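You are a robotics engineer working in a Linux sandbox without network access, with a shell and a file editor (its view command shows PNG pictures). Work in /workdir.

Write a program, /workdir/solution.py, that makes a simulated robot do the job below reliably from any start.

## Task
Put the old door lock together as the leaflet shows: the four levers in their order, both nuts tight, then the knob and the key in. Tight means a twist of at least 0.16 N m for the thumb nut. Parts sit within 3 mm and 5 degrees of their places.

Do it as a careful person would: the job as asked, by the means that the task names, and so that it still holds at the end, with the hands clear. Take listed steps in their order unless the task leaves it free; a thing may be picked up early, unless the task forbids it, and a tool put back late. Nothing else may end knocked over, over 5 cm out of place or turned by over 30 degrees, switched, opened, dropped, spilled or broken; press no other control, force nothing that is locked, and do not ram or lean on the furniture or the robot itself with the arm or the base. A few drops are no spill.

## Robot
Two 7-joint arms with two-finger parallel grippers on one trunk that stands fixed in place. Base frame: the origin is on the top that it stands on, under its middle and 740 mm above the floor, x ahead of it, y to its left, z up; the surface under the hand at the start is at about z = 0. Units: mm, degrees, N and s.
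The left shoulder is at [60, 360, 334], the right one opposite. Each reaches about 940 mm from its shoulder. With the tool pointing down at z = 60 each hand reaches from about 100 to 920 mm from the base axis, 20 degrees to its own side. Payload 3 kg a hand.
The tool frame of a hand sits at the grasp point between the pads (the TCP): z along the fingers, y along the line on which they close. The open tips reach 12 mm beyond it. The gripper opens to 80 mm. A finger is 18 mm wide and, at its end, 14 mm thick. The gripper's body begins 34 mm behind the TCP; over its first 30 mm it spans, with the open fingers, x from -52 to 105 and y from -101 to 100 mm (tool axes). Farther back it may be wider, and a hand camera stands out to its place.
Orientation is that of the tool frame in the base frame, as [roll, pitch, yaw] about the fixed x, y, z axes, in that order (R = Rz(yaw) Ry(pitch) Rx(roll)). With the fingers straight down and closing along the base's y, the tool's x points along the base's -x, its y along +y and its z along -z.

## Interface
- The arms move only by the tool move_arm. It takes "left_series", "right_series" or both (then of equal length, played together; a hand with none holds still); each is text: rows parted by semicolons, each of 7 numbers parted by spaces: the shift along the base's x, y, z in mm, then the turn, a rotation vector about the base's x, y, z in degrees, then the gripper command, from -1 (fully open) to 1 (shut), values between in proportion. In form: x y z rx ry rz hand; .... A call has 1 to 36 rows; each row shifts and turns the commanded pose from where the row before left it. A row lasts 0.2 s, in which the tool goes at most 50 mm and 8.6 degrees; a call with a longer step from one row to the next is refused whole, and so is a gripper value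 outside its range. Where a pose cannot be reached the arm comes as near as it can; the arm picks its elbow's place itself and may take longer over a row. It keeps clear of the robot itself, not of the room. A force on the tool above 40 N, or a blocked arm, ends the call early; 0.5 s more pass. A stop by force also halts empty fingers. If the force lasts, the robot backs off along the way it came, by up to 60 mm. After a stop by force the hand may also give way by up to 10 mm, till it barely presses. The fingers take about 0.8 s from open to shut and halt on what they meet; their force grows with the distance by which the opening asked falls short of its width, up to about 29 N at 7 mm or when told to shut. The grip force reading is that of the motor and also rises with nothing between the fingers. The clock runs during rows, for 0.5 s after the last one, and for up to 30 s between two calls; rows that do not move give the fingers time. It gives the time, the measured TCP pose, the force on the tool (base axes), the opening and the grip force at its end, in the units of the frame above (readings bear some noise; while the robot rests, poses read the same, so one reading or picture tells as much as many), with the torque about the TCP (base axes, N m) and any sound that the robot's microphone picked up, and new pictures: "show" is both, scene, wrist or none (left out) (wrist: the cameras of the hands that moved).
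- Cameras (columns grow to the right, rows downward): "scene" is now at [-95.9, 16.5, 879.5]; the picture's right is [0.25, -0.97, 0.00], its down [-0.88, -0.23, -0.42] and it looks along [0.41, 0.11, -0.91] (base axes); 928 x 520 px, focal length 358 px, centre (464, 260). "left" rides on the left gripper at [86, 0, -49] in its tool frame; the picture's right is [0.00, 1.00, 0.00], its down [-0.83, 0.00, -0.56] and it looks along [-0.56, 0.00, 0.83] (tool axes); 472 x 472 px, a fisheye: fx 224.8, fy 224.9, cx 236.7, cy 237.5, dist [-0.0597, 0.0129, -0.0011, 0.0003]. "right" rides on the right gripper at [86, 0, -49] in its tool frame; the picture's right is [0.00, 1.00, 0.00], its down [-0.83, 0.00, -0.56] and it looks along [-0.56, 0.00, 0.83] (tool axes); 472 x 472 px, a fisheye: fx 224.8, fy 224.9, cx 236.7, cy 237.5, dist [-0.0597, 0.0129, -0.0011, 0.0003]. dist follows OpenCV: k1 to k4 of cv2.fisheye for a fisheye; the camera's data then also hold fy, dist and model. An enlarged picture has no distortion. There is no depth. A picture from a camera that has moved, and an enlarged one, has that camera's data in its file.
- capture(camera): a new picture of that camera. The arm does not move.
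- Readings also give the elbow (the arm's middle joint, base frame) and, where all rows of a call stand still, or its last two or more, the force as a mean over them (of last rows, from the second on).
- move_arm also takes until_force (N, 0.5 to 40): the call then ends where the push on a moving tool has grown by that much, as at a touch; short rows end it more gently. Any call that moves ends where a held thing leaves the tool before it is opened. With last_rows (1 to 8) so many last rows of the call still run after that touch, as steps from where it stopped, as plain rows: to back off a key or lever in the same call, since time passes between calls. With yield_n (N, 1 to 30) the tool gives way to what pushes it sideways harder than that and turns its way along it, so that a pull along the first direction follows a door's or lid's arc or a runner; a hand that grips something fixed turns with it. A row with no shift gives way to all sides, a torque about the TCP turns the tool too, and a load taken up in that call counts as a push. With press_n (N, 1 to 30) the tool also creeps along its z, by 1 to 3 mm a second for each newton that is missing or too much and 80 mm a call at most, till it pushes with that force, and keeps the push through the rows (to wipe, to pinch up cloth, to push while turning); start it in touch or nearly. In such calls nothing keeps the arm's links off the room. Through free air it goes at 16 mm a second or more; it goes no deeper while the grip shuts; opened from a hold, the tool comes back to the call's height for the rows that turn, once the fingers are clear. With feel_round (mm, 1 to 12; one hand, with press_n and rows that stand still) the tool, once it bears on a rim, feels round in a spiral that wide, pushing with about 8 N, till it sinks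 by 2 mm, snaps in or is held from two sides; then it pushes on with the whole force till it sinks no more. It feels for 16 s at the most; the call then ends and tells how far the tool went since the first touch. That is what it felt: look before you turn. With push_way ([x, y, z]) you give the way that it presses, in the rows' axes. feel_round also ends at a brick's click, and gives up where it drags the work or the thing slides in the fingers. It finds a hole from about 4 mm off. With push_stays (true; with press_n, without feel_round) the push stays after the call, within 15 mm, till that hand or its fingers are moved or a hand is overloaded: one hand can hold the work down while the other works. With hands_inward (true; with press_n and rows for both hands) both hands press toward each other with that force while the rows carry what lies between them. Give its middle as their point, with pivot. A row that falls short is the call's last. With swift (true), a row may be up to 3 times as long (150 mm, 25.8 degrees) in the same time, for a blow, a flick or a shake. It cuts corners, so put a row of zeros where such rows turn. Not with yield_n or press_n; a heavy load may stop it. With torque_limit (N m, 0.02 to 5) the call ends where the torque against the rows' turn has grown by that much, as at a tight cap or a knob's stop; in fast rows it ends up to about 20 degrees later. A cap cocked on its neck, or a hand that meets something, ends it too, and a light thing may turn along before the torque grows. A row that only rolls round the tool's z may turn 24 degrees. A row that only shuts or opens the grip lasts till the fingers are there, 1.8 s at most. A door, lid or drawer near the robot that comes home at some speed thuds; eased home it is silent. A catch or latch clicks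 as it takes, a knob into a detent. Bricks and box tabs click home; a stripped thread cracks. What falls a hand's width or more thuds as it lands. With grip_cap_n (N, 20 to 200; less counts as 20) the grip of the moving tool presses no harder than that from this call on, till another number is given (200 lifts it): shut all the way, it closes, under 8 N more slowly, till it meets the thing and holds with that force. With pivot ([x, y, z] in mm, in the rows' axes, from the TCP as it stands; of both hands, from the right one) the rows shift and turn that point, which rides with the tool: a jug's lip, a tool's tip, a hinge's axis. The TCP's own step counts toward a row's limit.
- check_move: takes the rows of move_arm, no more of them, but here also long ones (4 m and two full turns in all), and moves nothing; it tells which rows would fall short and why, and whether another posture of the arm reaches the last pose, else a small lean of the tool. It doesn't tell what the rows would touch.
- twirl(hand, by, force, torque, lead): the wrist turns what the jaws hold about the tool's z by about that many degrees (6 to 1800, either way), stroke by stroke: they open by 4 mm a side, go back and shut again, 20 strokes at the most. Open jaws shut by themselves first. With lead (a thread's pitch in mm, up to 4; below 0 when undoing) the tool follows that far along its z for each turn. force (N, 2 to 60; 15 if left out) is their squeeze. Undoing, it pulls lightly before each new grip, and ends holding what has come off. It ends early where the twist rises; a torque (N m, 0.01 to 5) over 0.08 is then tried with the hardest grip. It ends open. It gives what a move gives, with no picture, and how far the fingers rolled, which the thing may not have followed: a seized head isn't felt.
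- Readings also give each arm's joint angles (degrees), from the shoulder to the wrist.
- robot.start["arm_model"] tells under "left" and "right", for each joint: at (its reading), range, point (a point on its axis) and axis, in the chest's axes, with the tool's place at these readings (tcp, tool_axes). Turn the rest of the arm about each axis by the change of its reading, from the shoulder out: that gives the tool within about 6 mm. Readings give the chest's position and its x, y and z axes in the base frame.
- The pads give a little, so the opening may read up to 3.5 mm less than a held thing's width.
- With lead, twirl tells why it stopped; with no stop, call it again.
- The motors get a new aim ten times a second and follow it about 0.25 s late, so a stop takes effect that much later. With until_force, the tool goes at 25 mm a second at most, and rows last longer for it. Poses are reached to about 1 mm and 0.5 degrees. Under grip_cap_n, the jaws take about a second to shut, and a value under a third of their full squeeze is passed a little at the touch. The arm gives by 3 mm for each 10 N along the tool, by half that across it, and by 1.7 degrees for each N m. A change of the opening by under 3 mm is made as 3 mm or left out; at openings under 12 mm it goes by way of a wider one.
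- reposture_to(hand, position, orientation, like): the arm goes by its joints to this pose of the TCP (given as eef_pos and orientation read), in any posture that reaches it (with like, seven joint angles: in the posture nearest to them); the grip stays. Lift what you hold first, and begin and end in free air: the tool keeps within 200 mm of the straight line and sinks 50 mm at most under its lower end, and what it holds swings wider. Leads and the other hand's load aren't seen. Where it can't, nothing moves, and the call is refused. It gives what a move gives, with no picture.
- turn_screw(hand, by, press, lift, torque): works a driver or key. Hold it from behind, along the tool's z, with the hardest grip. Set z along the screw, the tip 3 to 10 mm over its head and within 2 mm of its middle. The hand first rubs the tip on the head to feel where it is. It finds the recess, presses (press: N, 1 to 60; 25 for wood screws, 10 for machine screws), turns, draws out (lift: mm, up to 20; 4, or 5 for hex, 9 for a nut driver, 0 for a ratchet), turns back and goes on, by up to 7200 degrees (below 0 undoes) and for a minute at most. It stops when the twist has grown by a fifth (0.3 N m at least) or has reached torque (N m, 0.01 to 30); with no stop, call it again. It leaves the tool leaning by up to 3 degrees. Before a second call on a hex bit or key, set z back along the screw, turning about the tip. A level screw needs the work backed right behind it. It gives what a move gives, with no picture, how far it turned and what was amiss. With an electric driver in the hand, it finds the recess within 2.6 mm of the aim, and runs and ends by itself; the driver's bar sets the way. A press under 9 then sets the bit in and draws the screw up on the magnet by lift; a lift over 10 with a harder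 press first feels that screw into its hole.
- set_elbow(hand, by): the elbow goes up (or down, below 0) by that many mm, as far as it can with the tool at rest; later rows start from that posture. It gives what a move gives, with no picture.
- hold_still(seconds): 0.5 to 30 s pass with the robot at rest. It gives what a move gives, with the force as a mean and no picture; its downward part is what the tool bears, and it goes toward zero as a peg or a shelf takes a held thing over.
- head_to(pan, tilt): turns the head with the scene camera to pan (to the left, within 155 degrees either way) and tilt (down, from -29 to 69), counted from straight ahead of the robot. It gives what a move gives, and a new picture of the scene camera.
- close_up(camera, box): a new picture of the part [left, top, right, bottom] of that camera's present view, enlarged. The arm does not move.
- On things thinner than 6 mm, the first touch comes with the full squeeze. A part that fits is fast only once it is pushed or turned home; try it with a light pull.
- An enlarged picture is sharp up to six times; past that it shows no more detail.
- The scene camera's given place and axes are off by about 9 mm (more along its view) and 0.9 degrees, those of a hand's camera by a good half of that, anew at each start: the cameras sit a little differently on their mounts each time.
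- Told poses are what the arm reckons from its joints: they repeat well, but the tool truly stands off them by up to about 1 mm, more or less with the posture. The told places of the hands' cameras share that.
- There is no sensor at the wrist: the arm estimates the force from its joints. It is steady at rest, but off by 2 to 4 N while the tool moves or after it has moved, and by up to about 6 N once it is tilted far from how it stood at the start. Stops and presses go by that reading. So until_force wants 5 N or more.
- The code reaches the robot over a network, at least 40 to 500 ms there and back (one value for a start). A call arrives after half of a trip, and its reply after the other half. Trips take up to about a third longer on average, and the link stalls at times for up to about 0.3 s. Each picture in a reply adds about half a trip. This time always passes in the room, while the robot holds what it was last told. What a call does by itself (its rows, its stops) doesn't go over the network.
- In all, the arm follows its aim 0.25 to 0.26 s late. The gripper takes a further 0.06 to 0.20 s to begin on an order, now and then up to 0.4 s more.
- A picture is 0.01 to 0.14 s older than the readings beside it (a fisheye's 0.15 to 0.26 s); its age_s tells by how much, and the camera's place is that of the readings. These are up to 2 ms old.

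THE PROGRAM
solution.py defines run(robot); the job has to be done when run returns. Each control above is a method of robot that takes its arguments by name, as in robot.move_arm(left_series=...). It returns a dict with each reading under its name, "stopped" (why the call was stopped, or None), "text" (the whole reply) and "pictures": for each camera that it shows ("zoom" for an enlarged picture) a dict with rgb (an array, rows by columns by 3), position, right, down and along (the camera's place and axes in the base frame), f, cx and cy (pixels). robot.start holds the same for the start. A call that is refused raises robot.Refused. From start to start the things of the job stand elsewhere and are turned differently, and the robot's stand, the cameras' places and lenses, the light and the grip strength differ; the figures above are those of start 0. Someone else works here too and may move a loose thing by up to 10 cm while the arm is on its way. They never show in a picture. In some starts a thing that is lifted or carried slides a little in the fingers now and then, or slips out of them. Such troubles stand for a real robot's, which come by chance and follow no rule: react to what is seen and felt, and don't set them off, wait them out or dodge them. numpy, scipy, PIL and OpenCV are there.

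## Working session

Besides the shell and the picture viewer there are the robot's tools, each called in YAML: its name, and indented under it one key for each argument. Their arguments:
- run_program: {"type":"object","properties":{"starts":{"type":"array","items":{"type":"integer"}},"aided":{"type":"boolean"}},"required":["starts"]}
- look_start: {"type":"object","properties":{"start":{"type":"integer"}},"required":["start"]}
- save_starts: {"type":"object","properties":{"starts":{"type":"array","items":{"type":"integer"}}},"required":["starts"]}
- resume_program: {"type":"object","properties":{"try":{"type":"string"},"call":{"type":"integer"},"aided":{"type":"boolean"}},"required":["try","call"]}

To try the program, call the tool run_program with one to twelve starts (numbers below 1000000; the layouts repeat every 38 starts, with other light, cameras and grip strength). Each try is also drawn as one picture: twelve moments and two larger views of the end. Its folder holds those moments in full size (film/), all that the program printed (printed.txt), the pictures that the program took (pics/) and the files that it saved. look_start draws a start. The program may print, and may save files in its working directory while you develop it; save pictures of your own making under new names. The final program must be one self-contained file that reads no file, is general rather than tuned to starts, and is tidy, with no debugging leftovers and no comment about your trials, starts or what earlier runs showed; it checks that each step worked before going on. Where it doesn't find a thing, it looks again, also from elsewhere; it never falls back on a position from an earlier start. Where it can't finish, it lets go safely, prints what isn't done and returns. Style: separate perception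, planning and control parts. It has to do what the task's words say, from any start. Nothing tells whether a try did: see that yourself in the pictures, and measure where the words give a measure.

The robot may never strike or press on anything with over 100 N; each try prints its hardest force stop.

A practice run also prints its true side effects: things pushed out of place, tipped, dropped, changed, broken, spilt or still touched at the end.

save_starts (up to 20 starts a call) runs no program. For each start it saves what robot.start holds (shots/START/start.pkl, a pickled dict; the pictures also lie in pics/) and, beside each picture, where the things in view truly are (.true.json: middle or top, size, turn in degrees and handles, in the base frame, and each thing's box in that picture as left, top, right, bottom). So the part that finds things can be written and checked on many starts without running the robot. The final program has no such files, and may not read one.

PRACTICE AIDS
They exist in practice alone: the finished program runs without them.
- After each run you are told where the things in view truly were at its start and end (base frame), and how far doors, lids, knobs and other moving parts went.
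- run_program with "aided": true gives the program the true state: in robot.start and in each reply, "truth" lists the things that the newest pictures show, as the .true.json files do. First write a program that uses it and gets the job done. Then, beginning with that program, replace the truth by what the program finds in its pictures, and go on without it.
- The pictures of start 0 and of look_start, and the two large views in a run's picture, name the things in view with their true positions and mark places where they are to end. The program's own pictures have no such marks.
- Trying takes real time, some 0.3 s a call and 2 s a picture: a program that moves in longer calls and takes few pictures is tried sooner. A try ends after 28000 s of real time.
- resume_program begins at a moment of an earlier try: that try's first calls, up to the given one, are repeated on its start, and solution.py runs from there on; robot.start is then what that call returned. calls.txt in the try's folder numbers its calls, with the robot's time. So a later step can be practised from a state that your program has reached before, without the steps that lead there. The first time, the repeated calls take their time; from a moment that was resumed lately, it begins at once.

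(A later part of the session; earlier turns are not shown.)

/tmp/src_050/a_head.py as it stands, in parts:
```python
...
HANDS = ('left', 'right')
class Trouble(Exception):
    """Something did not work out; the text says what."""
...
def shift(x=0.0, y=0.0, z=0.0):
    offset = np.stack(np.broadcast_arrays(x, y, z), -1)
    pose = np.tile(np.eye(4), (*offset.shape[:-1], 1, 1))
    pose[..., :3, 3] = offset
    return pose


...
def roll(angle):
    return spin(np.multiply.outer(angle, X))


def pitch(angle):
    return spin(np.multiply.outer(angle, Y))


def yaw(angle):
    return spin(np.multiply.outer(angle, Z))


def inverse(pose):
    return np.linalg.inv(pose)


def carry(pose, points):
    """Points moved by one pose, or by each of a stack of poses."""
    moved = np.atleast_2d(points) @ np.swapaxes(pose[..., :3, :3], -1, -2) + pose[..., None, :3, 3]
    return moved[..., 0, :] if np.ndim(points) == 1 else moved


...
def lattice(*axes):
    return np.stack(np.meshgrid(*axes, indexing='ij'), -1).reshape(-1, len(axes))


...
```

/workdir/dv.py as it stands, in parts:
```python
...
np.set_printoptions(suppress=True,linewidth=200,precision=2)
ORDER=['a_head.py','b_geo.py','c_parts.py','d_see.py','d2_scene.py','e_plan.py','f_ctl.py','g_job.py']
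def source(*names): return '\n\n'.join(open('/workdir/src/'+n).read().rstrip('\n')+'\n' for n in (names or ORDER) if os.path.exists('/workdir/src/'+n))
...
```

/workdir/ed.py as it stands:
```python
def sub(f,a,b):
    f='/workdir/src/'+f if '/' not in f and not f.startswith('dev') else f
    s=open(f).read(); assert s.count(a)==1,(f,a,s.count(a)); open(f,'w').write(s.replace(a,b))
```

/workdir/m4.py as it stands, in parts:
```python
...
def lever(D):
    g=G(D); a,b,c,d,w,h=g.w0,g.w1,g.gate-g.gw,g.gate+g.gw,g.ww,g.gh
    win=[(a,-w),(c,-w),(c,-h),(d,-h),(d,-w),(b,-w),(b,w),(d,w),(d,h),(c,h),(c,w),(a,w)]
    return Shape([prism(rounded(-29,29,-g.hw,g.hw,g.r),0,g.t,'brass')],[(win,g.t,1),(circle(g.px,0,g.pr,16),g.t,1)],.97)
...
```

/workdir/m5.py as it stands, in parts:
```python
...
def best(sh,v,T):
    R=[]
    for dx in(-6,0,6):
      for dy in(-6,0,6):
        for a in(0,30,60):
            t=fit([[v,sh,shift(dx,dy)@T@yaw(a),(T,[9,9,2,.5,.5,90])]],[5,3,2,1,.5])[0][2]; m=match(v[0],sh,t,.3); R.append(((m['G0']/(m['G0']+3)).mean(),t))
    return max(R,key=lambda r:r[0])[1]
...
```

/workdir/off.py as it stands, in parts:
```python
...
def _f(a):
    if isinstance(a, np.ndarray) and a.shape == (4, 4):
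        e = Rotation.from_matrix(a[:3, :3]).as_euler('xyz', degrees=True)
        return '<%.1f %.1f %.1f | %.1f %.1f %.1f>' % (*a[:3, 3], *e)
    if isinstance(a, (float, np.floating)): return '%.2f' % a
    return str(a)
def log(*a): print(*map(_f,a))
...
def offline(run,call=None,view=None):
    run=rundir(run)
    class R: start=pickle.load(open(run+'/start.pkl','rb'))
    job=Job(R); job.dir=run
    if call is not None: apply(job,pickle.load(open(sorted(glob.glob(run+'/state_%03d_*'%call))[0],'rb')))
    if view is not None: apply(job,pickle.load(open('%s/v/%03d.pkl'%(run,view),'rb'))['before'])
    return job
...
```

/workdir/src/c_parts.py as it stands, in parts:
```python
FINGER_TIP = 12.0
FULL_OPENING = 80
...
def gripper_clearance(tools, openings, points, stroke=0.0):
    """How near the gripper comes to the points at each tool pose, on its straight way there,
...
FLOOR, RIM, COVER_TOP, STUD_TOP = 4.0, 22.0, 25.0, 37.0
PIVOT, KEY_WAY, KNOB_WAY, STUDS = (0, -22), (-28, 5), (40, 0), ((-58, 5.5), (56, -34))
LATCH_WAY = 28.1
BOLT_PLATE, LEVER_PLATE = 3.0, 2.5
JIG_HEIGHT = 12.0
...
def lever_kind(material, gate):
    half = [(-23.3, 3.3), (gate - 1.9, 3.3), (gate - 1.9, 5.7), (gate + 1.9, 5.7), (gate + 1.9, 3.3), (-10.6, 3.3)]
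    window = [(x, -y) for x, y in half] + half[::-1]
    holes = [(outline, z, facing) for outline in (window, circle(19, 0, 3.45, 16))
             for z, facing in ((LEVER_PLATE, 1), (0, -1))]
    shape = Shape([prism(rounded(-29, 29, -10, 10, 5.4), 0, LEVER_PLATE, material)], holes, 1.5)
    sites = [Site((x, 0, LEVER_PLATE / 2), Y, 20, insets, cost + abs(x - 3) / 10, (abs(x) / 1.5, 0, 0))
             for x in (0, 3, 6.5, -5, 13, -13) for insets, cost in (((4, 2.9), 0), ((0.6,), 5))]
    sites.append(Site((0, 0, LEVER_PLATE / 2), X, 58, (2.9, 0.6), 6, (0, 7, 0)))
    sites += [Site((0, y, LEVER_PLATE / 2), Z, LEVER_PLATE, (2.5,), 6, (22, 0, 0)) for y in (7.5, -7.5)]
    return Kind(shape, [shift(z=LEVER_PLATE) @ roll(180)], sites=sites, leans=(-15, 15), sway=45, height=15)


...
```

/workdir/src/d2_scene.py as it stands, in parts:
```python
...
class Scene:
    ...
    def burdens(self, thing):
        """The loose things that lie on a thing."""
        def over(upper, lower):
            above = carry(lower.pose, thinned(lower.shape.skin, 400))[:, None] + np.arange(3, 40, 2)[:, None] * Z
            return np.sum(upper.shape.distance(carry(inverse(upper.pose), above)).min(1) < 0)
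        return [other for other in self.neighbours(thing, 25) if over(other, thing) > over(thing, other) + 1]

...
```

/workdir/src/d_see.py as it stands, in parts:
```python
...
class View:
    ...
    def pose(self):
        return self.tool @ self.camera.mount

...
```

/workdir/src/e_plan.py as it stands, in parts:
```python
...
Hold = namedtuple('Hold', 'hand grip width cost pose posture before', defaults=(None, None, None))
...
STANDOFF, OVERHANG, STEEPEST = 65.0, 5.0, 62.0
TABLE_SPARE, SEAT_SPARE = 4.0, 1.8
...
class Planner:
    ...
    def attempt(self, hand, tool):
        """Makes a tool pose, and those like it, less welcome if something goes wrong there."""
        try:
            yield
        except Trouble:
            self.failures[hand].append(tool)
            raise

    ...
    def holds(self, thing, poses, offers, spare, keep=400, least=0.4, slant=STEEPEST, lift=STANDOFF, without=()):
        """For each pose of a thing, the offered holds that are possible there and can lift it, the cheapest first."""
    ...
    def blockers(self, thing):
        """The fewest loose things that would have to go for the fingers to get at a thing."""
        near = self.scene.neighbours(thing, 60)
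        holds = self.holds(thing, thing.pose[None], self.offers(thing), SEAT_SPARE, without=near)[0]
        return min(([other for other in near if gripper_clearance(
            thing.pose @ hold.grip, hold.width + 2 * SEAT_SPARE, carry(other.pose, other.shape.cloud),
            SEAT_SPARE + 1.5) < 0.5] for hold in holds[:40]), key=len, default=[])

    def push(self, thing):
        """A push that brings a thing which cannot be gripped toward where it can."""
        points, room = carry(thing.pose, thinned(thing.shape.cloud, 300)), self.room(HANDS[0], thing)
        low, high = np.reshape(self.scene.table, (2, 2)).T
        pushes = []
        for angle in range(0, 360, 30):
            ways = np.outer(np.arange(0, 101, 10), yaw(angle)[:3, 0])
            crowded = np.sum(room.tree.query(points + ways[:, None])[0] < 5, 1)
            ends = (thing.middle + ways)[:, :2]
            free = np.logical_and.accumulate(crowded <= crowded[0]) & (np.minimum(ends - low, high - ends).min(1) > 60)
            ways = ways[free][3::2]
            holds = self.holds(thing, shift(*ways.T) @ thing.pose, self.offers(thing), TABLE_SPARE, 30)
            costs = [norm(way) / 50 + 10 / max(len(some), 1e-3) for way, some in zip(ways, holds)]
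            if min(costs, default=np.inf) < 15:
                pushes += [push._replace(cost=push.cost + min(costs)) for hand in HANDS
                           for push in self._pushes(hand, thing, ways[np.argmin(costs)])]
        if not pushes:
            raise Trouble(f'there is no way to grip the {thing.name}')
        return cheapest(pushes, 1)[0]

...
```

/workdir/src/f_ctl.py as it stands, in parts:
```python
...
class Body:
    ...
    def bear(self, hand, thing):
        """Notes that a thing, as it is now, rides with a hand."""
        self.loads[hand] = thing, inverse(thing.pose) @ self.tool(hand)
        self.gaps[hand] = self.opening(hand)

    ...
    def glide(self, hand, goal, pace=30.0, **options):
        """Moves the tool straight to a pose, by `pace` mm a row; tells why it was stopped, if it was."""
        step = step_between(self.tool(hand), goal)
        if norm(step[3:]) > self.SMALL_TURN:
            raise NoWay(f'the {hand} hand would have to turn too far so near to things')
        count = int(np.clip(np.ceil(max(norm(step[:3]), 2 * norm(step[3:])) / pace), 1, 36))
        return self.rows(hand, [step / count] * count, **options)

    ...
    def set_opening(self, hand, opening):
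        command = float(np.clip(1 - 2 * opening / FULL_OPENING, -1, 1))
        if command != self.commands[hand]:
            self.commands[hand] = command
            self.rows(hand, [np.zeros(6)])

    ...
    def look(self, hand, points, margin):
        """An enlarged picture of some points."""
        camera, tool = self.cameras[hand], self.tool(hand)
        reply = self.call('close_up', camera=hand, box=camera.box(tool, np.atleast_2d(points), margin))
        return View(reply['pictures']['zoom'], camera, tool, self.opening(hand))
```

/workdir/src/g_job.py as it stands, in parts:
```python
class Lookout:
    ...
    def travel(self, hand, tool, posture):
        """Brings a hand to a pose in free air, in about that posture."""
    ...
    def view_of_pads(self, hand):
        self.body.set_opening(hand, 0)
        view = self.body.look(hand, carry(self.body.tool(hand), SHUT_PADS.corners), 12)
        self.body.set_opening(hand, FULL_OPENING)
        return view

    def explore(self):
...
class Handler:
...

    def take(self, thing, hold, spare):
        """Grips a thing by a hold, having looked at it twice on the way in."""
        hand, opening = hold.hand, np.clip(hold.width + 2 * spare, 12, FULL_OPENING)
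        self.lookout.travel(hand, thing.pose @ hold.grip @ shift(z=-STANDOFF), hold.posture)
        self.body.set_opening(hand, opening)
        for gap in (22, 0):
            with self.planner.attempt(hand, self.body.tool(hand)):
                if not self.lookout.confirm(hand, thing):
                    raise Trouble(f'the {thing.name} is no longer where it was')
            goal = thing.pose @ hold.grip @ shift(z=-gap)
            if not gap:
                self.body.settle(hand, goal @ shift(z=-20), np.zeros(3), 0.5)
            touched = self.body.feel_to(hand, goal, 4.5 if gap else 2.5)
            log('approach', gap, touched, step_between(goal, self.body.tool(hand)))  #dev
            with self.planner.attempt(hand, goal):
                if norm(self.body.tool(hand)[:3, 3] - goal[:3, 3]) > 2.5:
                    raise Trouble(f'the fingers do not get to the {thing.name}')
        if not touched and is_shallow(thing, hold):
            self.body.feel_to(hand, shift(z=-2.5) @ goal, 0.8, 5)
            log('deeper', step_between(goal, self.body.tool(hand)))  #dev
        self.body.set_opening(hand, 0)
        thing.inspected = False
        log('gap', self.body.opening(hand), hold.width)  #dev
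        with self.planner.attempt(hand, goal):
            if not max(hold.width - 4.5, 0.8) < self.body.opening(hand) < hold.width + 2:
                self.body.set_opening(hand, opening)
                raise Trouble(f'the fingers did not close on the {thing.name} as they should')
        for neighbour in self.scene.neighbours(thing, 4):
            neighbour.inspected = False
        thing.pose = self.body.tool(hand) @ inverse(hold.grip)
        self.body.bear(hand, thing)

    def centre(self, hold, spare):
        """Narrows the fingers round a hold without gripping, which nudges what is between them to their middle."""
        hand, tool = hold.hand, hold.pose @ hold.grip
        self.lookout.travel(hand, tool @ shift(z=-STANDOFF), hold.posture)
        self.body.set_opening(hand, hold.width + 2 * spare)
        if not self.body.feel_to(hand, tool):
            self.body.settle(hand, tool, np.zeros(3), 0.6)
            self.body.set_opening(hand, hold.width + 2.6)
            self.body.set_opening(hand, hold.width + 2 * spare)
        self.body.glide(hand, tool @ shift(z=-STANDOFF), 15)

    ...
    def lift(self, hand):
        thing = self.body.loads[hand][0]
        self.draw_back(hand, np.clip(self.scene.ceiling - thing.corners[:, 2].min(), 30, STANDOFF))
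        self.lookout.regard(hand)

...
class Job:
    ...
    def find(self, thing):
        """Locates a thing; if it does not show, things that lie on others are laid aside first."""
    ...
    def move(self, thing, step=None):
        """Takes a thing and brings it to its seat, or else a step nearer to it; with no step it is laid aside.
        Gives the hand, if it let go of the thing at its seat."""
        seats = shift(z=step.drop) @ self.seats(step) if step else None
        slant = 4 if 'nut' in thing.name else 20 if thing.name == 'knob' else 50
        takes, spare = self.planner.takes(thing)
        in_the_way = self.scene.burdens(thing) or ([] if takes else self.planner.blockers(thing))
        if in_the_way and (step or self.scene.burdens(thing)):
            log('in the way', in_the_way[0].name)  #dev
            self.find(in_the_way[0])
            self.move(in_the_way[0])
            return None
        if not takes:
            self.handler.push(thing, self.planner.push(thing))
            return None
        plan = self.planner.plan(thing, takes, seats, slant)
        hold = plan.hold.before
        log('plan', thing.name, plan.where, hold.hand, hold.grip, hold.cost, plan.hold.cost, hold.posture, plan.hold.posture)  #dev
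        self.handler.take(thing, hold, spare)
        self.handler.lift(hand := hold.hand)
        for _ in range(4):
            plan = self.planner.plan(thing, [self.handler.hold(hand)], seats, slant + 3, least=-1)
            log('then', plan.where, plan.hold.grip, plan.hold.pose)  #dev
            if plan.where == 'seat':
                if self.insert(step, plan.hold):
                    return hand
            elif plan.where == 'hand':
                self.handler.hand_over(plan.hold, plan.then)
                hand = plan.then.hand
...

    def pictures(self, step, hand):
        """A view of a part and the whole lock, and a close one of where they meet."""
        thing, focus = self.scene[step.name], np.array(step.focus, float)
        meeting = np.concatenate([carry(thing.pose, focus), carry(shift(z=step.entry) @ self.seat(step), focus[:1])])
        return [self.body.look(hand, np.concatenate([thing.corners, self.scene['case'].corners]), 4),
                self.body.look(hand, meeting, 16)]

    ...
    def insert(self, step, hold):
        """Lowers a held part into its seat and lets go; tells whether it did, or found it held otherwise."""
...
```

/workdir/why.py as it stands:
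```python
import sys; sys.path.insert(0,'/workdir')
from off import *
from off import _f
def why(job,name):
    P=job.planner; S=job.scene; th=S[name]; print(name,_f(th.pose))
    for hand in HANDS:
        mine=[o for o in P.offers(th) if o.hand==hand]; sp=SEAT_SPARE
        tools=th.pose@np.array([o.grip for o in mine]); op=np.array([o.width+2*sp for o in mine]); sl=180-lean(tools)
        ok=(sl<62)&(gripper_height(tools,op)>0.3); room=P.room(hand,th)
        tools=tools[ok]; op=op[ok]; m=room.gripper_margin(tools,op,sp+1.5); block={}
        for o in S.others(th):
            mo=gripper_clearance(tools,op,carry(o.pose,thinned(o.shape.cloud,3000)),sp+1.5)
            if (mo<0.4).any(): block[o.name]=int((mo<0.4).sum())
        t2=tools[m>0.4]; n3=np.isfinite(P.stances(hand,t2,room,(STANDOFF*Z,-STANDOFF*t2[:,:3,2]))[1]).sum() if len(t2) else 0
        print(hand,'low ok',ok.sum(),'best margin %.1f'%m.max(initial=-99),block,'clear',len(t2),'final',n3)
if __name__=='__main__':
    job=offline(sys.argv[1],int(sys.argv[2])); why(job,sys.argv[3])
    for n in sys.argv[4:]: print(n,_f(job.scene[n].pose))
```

```bash
cd /workdir; export OPENBLAS_NUM_THREADS=1; cat > /tmp/w.py <<'E'
import sys,time; sys.path.insert(0,'/workdir')
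from why import *
from off import _f
job=offline('053_start43',view=146)
S=job.scene;P=job.planner; th=S['black lever']; C=S['case'].pose
lock=np.concatenate([carry(inverse(C)@t.pose,t.shape.cloud) for t in S.lock]); lock=lock[(lock[:,1]<10)&(lock[:,0]<70)&(lock[:,2]>3)]
def show(tag):
    L=inverse(C)@th.pose; best=[]
    ends=carry(L,lattice([-29,29],np.linspace(-5.5,5.5,23),[0,1.25,2.5]))
    for tilt in (-45,-30,-20,-10,0,10,20,30,45):
        g=lattice([L[0,3]],np.arange(-48,-18,1.0),np.arange(6,20,1.0))
        tools=shift(*g.T)@roll(tilt)@yaw(90)@pitch(180)@shift(z=-12)
        loc=carry(inverse(tools),ends); depth=np.minimum(9-np.abs(loc[...,0]),12-loc[...,2]).max(1)
        ok=depth>0.5; tools,depth,g=tools[ok],depth[ok],g[ok]
        m=gripper_clearance(tools,np.full(len(tools),58+3.6),lock,2.3)
        k=np.argmax(np.minimum(m*2,depth)); best.append('%d: d%.1f m%.1f'%(tilt,depth[k],m[k]))
    print(tag,' | '.join(best),flush=True)
show('real')
for x,a in ((-40,42),(-28,42),(-19,35),(-5,35),(10,35)):
    p=shift(x)@roll(a); c=carry(p,th.shape.corners); p=shift(0,-49-c[:,1].min(),4-c[:,2].min())@p
    th.pose=C@p; show((x,a))
E
python3 /tmp/w.py
```

```text
real -45: d0.7 m-5.4 | -30: d1.0 m-5.2 | -20: d1.0 m-4.5 | -10: d0.6 m-4.4 | 0: d2.9 m-4.3 | 10: d2.0 m-4.3 | 20: d0.6 m-3.8 | 30: d0.6 m-5.1 | 45: d1.3 m-6.2
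(-40, 42) -45: d0.5 m-5.1 | -30: d0.7 m-4.9 | -20: d0.6 m-4.1 | -10: d1.2 m-4.2 | 0: d3.3 m-4.3 | 10: d0.5 m-3.4 | 20: d1.1 m-3.8 | 30: d0.6 m-4.5 | 45: d1.0 m-5.8
(-28, 42) -45: d0.5 m-3.6 | -30: d1.2 m-2.0 | -20: d1.2 m-2.0 | -10: d2.0 m-2.0 | 0: d2.2 m-2.0 | 10: d2.7 m-2.0 | 20: d1.9 m-2.0 | 30: d1.8 m-2.0 | 45: d1.4 m-2.0
(-19, 35) -45: d1.2 m-4.3 | -30: d0.8 m-1.0 | -20: d0.6 m-2.1 | -10: d0.8 m-1.9 | 0: d0.9 m-1.7 | 10: d0.5 m-1.0 | 20: d0.6 m-0.7 | 30: d0.5 m-0.4 | 45: d0.6 m0.4
(-5, 35) -45: d1.2 m-4.3 | -30: d0.7 m-0.5 | -20: d0.6 m-0.6 | -10: d0.8 m-1.0 | 0: d0.9 m-1.1 | 10: d0.5 m-0.6 | 20: d0.7 m0.0 | 30: d1.0 m0.5 | 45: d1.6 m1.0
(10, 35) -45: d1.2 m-4.3 | -30: d0.7 m-3.4 | -20: d0.5 m-3.7 | -10: d0.6 m-3.6 | 0: d0.9 m-3.1 | 10: d1.1 m-3.0 | 20: d0.9 m-3.2 | 30: d1.3 m-3.5 | 45: d0.5 m-3.3
```

```bash
cd /workdir; export OPENBLAS_NUM_THREADS=1; cat > /tmp/e.py <<'E'
import sys,re; sys.path.insert(0,'/workdir')
from ed import sub
sub('c_parts.py','X, 58, (2.9, 0.6), 6, (0, 7, 0)))','X, 58, (2.9, 0.6), 6, (0, 4, 0)))')
sub('c_parts.py','''LATCH_WAY = 28.1
''','''LATCH_WAY, BOLT_WALL = 28.1, -49.0
''')
sub('e_plan.py','''    def push(self, thing):
''','''    def wall_hold(self, thing):
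        """For a lever that has fallen into the gap beside the dead bolt: a hold that spans it and the wall."""
        case = self.scene['case'].pose
        x, y, z = carry(inverse(case), thing.corners).T
        if 'lever' not in thing.name or abs(y.min() - BOLT_WALL) > 4 or np.ptp(y) > 25 or np.abs(x).max() > 75:
            return None
        steps = lattice(range(-20, 21, 4), np.arange(FLOOR, z.max() - 1.5, 0.5), (0, 180))
        offers = [Hold(hand, inverse(thing.pose) @ case @ shift(x.mean() + aside, BOLT_WALL, height + FINGER_TIP)
                       @ yaw(turn) @ pitch(180), 2 * (y.max() - BOLT_WALL), abs(aside) / 10 + 2 * height)
                  for aside, height, turn in steps for hand in HANDS]
        return next(iter(self.holds(thing, thing.pose[None], offers, SEAT_SPARE, 1000)[0]), None)

    def push(self, thing):
''')
sub('g_job.py','''    def take(self, thing, hold, spare):
        """Grips a thing by a hold, having looked at it twice on the way in."""
        hand, opening = hold.hand, np.clip(hold.width + 2 * spare, 12, FULL_OPENING)
        self.lookout.travel(hand, thing.pose @ hold.grip @ shift(z=-STANDOFF), hold.posture)
        self.body.set_opening(hand, opening)
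''','''    def approach(self, thing, hold, opening):
        """Brings the open fingers round a hold, looking at the thing twice on the way in."""
        hand = hold.hand
        self.lookout.travel(hand, thing.pose @ hold.grip @ shift(z=-STANDOFF), hold.posture)
        self.body.set_opening(hand, opening)
''')
sub('g_job.py','''        self.body.set_opening(hand, 0)
        thing.inspected = False
        log('gap', self.body.opening(hand), hold.width)  #dev
        with self.planner.attempt(hand, goal):
''','''        thing.inspected = False

    def take(self, thing, hold, spare):
        """Grips a thing by a hold."""
        hand, opening = hold.hand, np.clip(hold.width + 2 * spare, 12, FULL_OPENING)
        self.approach(thing, hold, opening)
        self.body.set_opening(hand, 0)
        log('gap', self.body.opening(hand), hold.width)  #dev
        with self.planner.attempt(hand, self.body.tool(hand)):
''')
sub('g_job.py','''    def centre(self, hold, spare):
''','''    def draw_up_wall(self, lever, hold):
        """Rights a fallen lever against the case's wall with one finger, and draws it up till both have it."""
        hand, case, body = hold.hand, self.scene['case'].pose, self.body
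        self.approach(lever, hold, hold.width + 2 * SEAT_SPARE)
        over_rim = case[2, 3] + RIM + FINGER_TIP + 3
        body.commands[hand] = 1.0
        for by in (0, 3, 3, 3, 3, 3):  #dev
            body.glide(hand, shift(z=by + 0.01) @ body.tool(hand), 0.6 if by else 0.002)  #dev
            log('wall', inverse(case) @ body.tool(hand), body.opening(hand), body.state[hand + '_contact_force'])  #dev
            body.look(hand, lever.corners, 10)  #dev
        body.glide(hand, shift(z=over_rim - body.tool(hand)[2, 3]) @ body.tool(hand), 0.7)
        if not 0.8 < body.opening(hand) < LEVER_PLATE + 2:
            raise Trouble(f'the {lever.name} does not come up the wall')
        fallen, tool = inverse(case) @ lever.pose, inverse(case) @ body.tool(hand)
        lever.pose = (case @ shift(fallen[0, 3], tool[1, 3], tool[2, 3] - FINGER_TIP - 6)
                      @ yaw(180 * (fallen[0, 0] < 0)) @ roll(90) @ shift(z=-LEVER_PLATE / 2))
        body.bear(hand, lever)

    def centre(self, hold, spare):
''')
sub('g_job.py','''        takes, spare = self.planner.takes(thing)
        in_the_way = self.scene.burdens(thing) or ([] if takes else self.planner.blockers(thing))
        if in_the_way and (step or self.scene.burdens(thing)):
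            log('in the way', in_the_way[0].name)  #dev
            self.find(in_the_way[0])
            self.move(in_the_way[0])
            return None
        if not takes:
            self.handler.push(thing, self.planner.push(thing))
            return None
        plan = self.planner.plan(thing, takes, seats, slant)
        hold = plan.hold.before
        log('plan', thing.name, plan.where, hold.hand, hold.grip, hold.cost, plan.hold.cost, hold.posture, plan.hold.posture)  #dev
        self.handler.take(thing, hold, spare)
        self.handler.lift(hand := hold.hand)
''','''        hand = self.pick_up(thing, seats, slant)
        if hand is None:
            return None
        self.handler.lift(hand)
''')
sub('g_job.py','''    def pictures(self, step, hand):
''','''    def pick_up(self, thing, seats, slant):
        """Grips a thing as suits its way to the seats and gives the hand; or only makes it easier to get at."""
        if hold := self.planner.wall_hold(thing):
            self.handler.draw_up_wall(thing, hold)
            return hold.hand
        takes, spare = self.planner.takes(thing)
        in_the_way = self.scene.burdens(thing) or ([] if takes or seats is None else self.planner.blockers(thing))
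        if in_the_way:
            log('in the way', in_the_way[0].name)  #dev
            self.find(in_the_way[0])
            self.move(in_the_way[0])
        elif not takes:
            self.handler.push(thing, self.planner.push(thing))
        else:
            plan = self.planner.plan(thing, takes, seats, slant)
            hold = plan.hold.before
            log('plan', thing.name, plan.where, hold.hand, hold.grip, hold.cost, plan.hold.cost, hold.posture, plan.hold.posture)  #dev
            self.handler.take(thing, hold, spare)
            return hold.hand
        return None

    def pictures(self, step, hand):
''')
E
python3 /tmp/e.py; grep -n "def approach" -A22 src/g_job.py; cat > /tmp/w.py <<'E'
import sys,time; sys.path.insert(0,'/workdir')
from why import *
from off import _f
job=offline('053_start43',view=146)
S=job.scene;P=job.planner; th=S['black lever']; C=S['case'].pose
def show(tag):
    t=time.time(); h=P.wall_hold(th)
    print(tag,h and '%s w%.1f tool %s'%(h.hand,h.width,_f(inverse(C)@th.pose@h.grip)),'%.0fs'%(time.time()-t),flush=True)
show('real')
for x,a in ((-40,42),(-28,42),(-19,35),(-5,35),(10,35)):
    p=shift(x)@roll(a); c=carry(p,th.shape.corners); p=shift(0,-49-c[:,1].min(),4-c[:,2].min())@p
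    th.pose=C@p; show((x,a))
E
python3 /tmp/w.py
```

```text
208:    def approach(self, thing, hold, opening):
209-        """Brings the open fingers round a hold, looking at the thing twice on the way in."""
210-        hand = hold.hand
211-        self.lookout.travel(hand, thing.pose @ hold.grip @ shift(z=-STANDOFF), hold.posture)
212-        self.body.set_opening(hand, opening)
213-        for gap in (22, 0):
214-            with self.planner.attempt(hand, self.body.tool(hand)):
215-                if not self.lookout.confirm(hand, thing):
216-                    raise Trouble(f'the {thing.name} is no longer where it was')
217-            goal = thing.pose @ hold.grip @ shift(z=-gap)
218-            if not gap:
219-                self.body.settle(hand, goal @ shift(z=-20), np.zeros(3), 0.5)
220-            touched = self.body.feel_to(hand, goal, 4.5 if gap else 2.5)
221-            log('approach', gap, touched, step_between(goal, self.body.tool(hand)))  #dev
222-            with self.planner.attempt(hand, goal):
223-                if norm(self.body.tool(hand)[:3, 3] - goal[:3, 3]) > 2.5:
224-                    raise Trouble(f'the fingers do not get to the {thing.name}')
225-        if not touched and is_shallow(thing, hold):
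226-            self.body.feel_to(hand, shift(z=-2.5) @ goal, 0.8, 5)
227-            log('deeper', step_between(goal, self.body.tool(hand)))  #dev
228-        thing.inspected = False
229-
230-    def take(self, thing, hold, spare):
real right w32.2 tool <-17.1 -49.0 28.0 | 180.0 0.0 -0.0> 1s
(-40, 42) right w33.1 tool <-52.0 -49.0 28.5 | 180.0 0.0 -0.0> 1s
(-28, 42) right w33.1 tool <-16.0 -49.0 28.0 | 180.0 0.0 -0.0> 1s
(-19, 35) right w35.6 tool <-19.0 -49.0 28.0 | 180.0 0.0 0.0> 1s
(-5, 35) right w35.6 tool <-13.0 -49.0 28.0 | 180.0 0.0 0.0> 1s
(10, 35) right w35.6 tool <22.0 -49.0 21.5 | 180.0 0.0 0.0> 1s
```

```bash
cd /workdir && ls runs/053_start43 | head -50 && cat /tmp/x.py && grep -n "draw_up_wall" -r src
```

```text
calls.txt
film
film.png
log.txt
pics
printed.txt
replies.txt
solution.py
start.pkl
state_067_calibrated.pkl
state_143_dead_bolt.pkl
state_143_explored.pkl
state_167_hover_dead_bolt.pkl
state_172_brass_lever.pkl
state_223_hover_brass_lever.pkl
state_228_steel_lever.pkl
state_258_hover_steel_lever.pkl
state_263_copper_lever.pkl
state_287_hover_copper_lever.pkl
state_292_black_lever.pkl
state_456_end.pkl
v
def experiment(job):
    job.to_do[:] = job.to_do[:1]
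    job.do(job.to_do[0])
    job.handler.retire()
src/g_job.py:245:    def draw_up_wall(self, lever, hold):
src/g_job.py:537:            self.handler.draw_up_wall(thing, hold)
```

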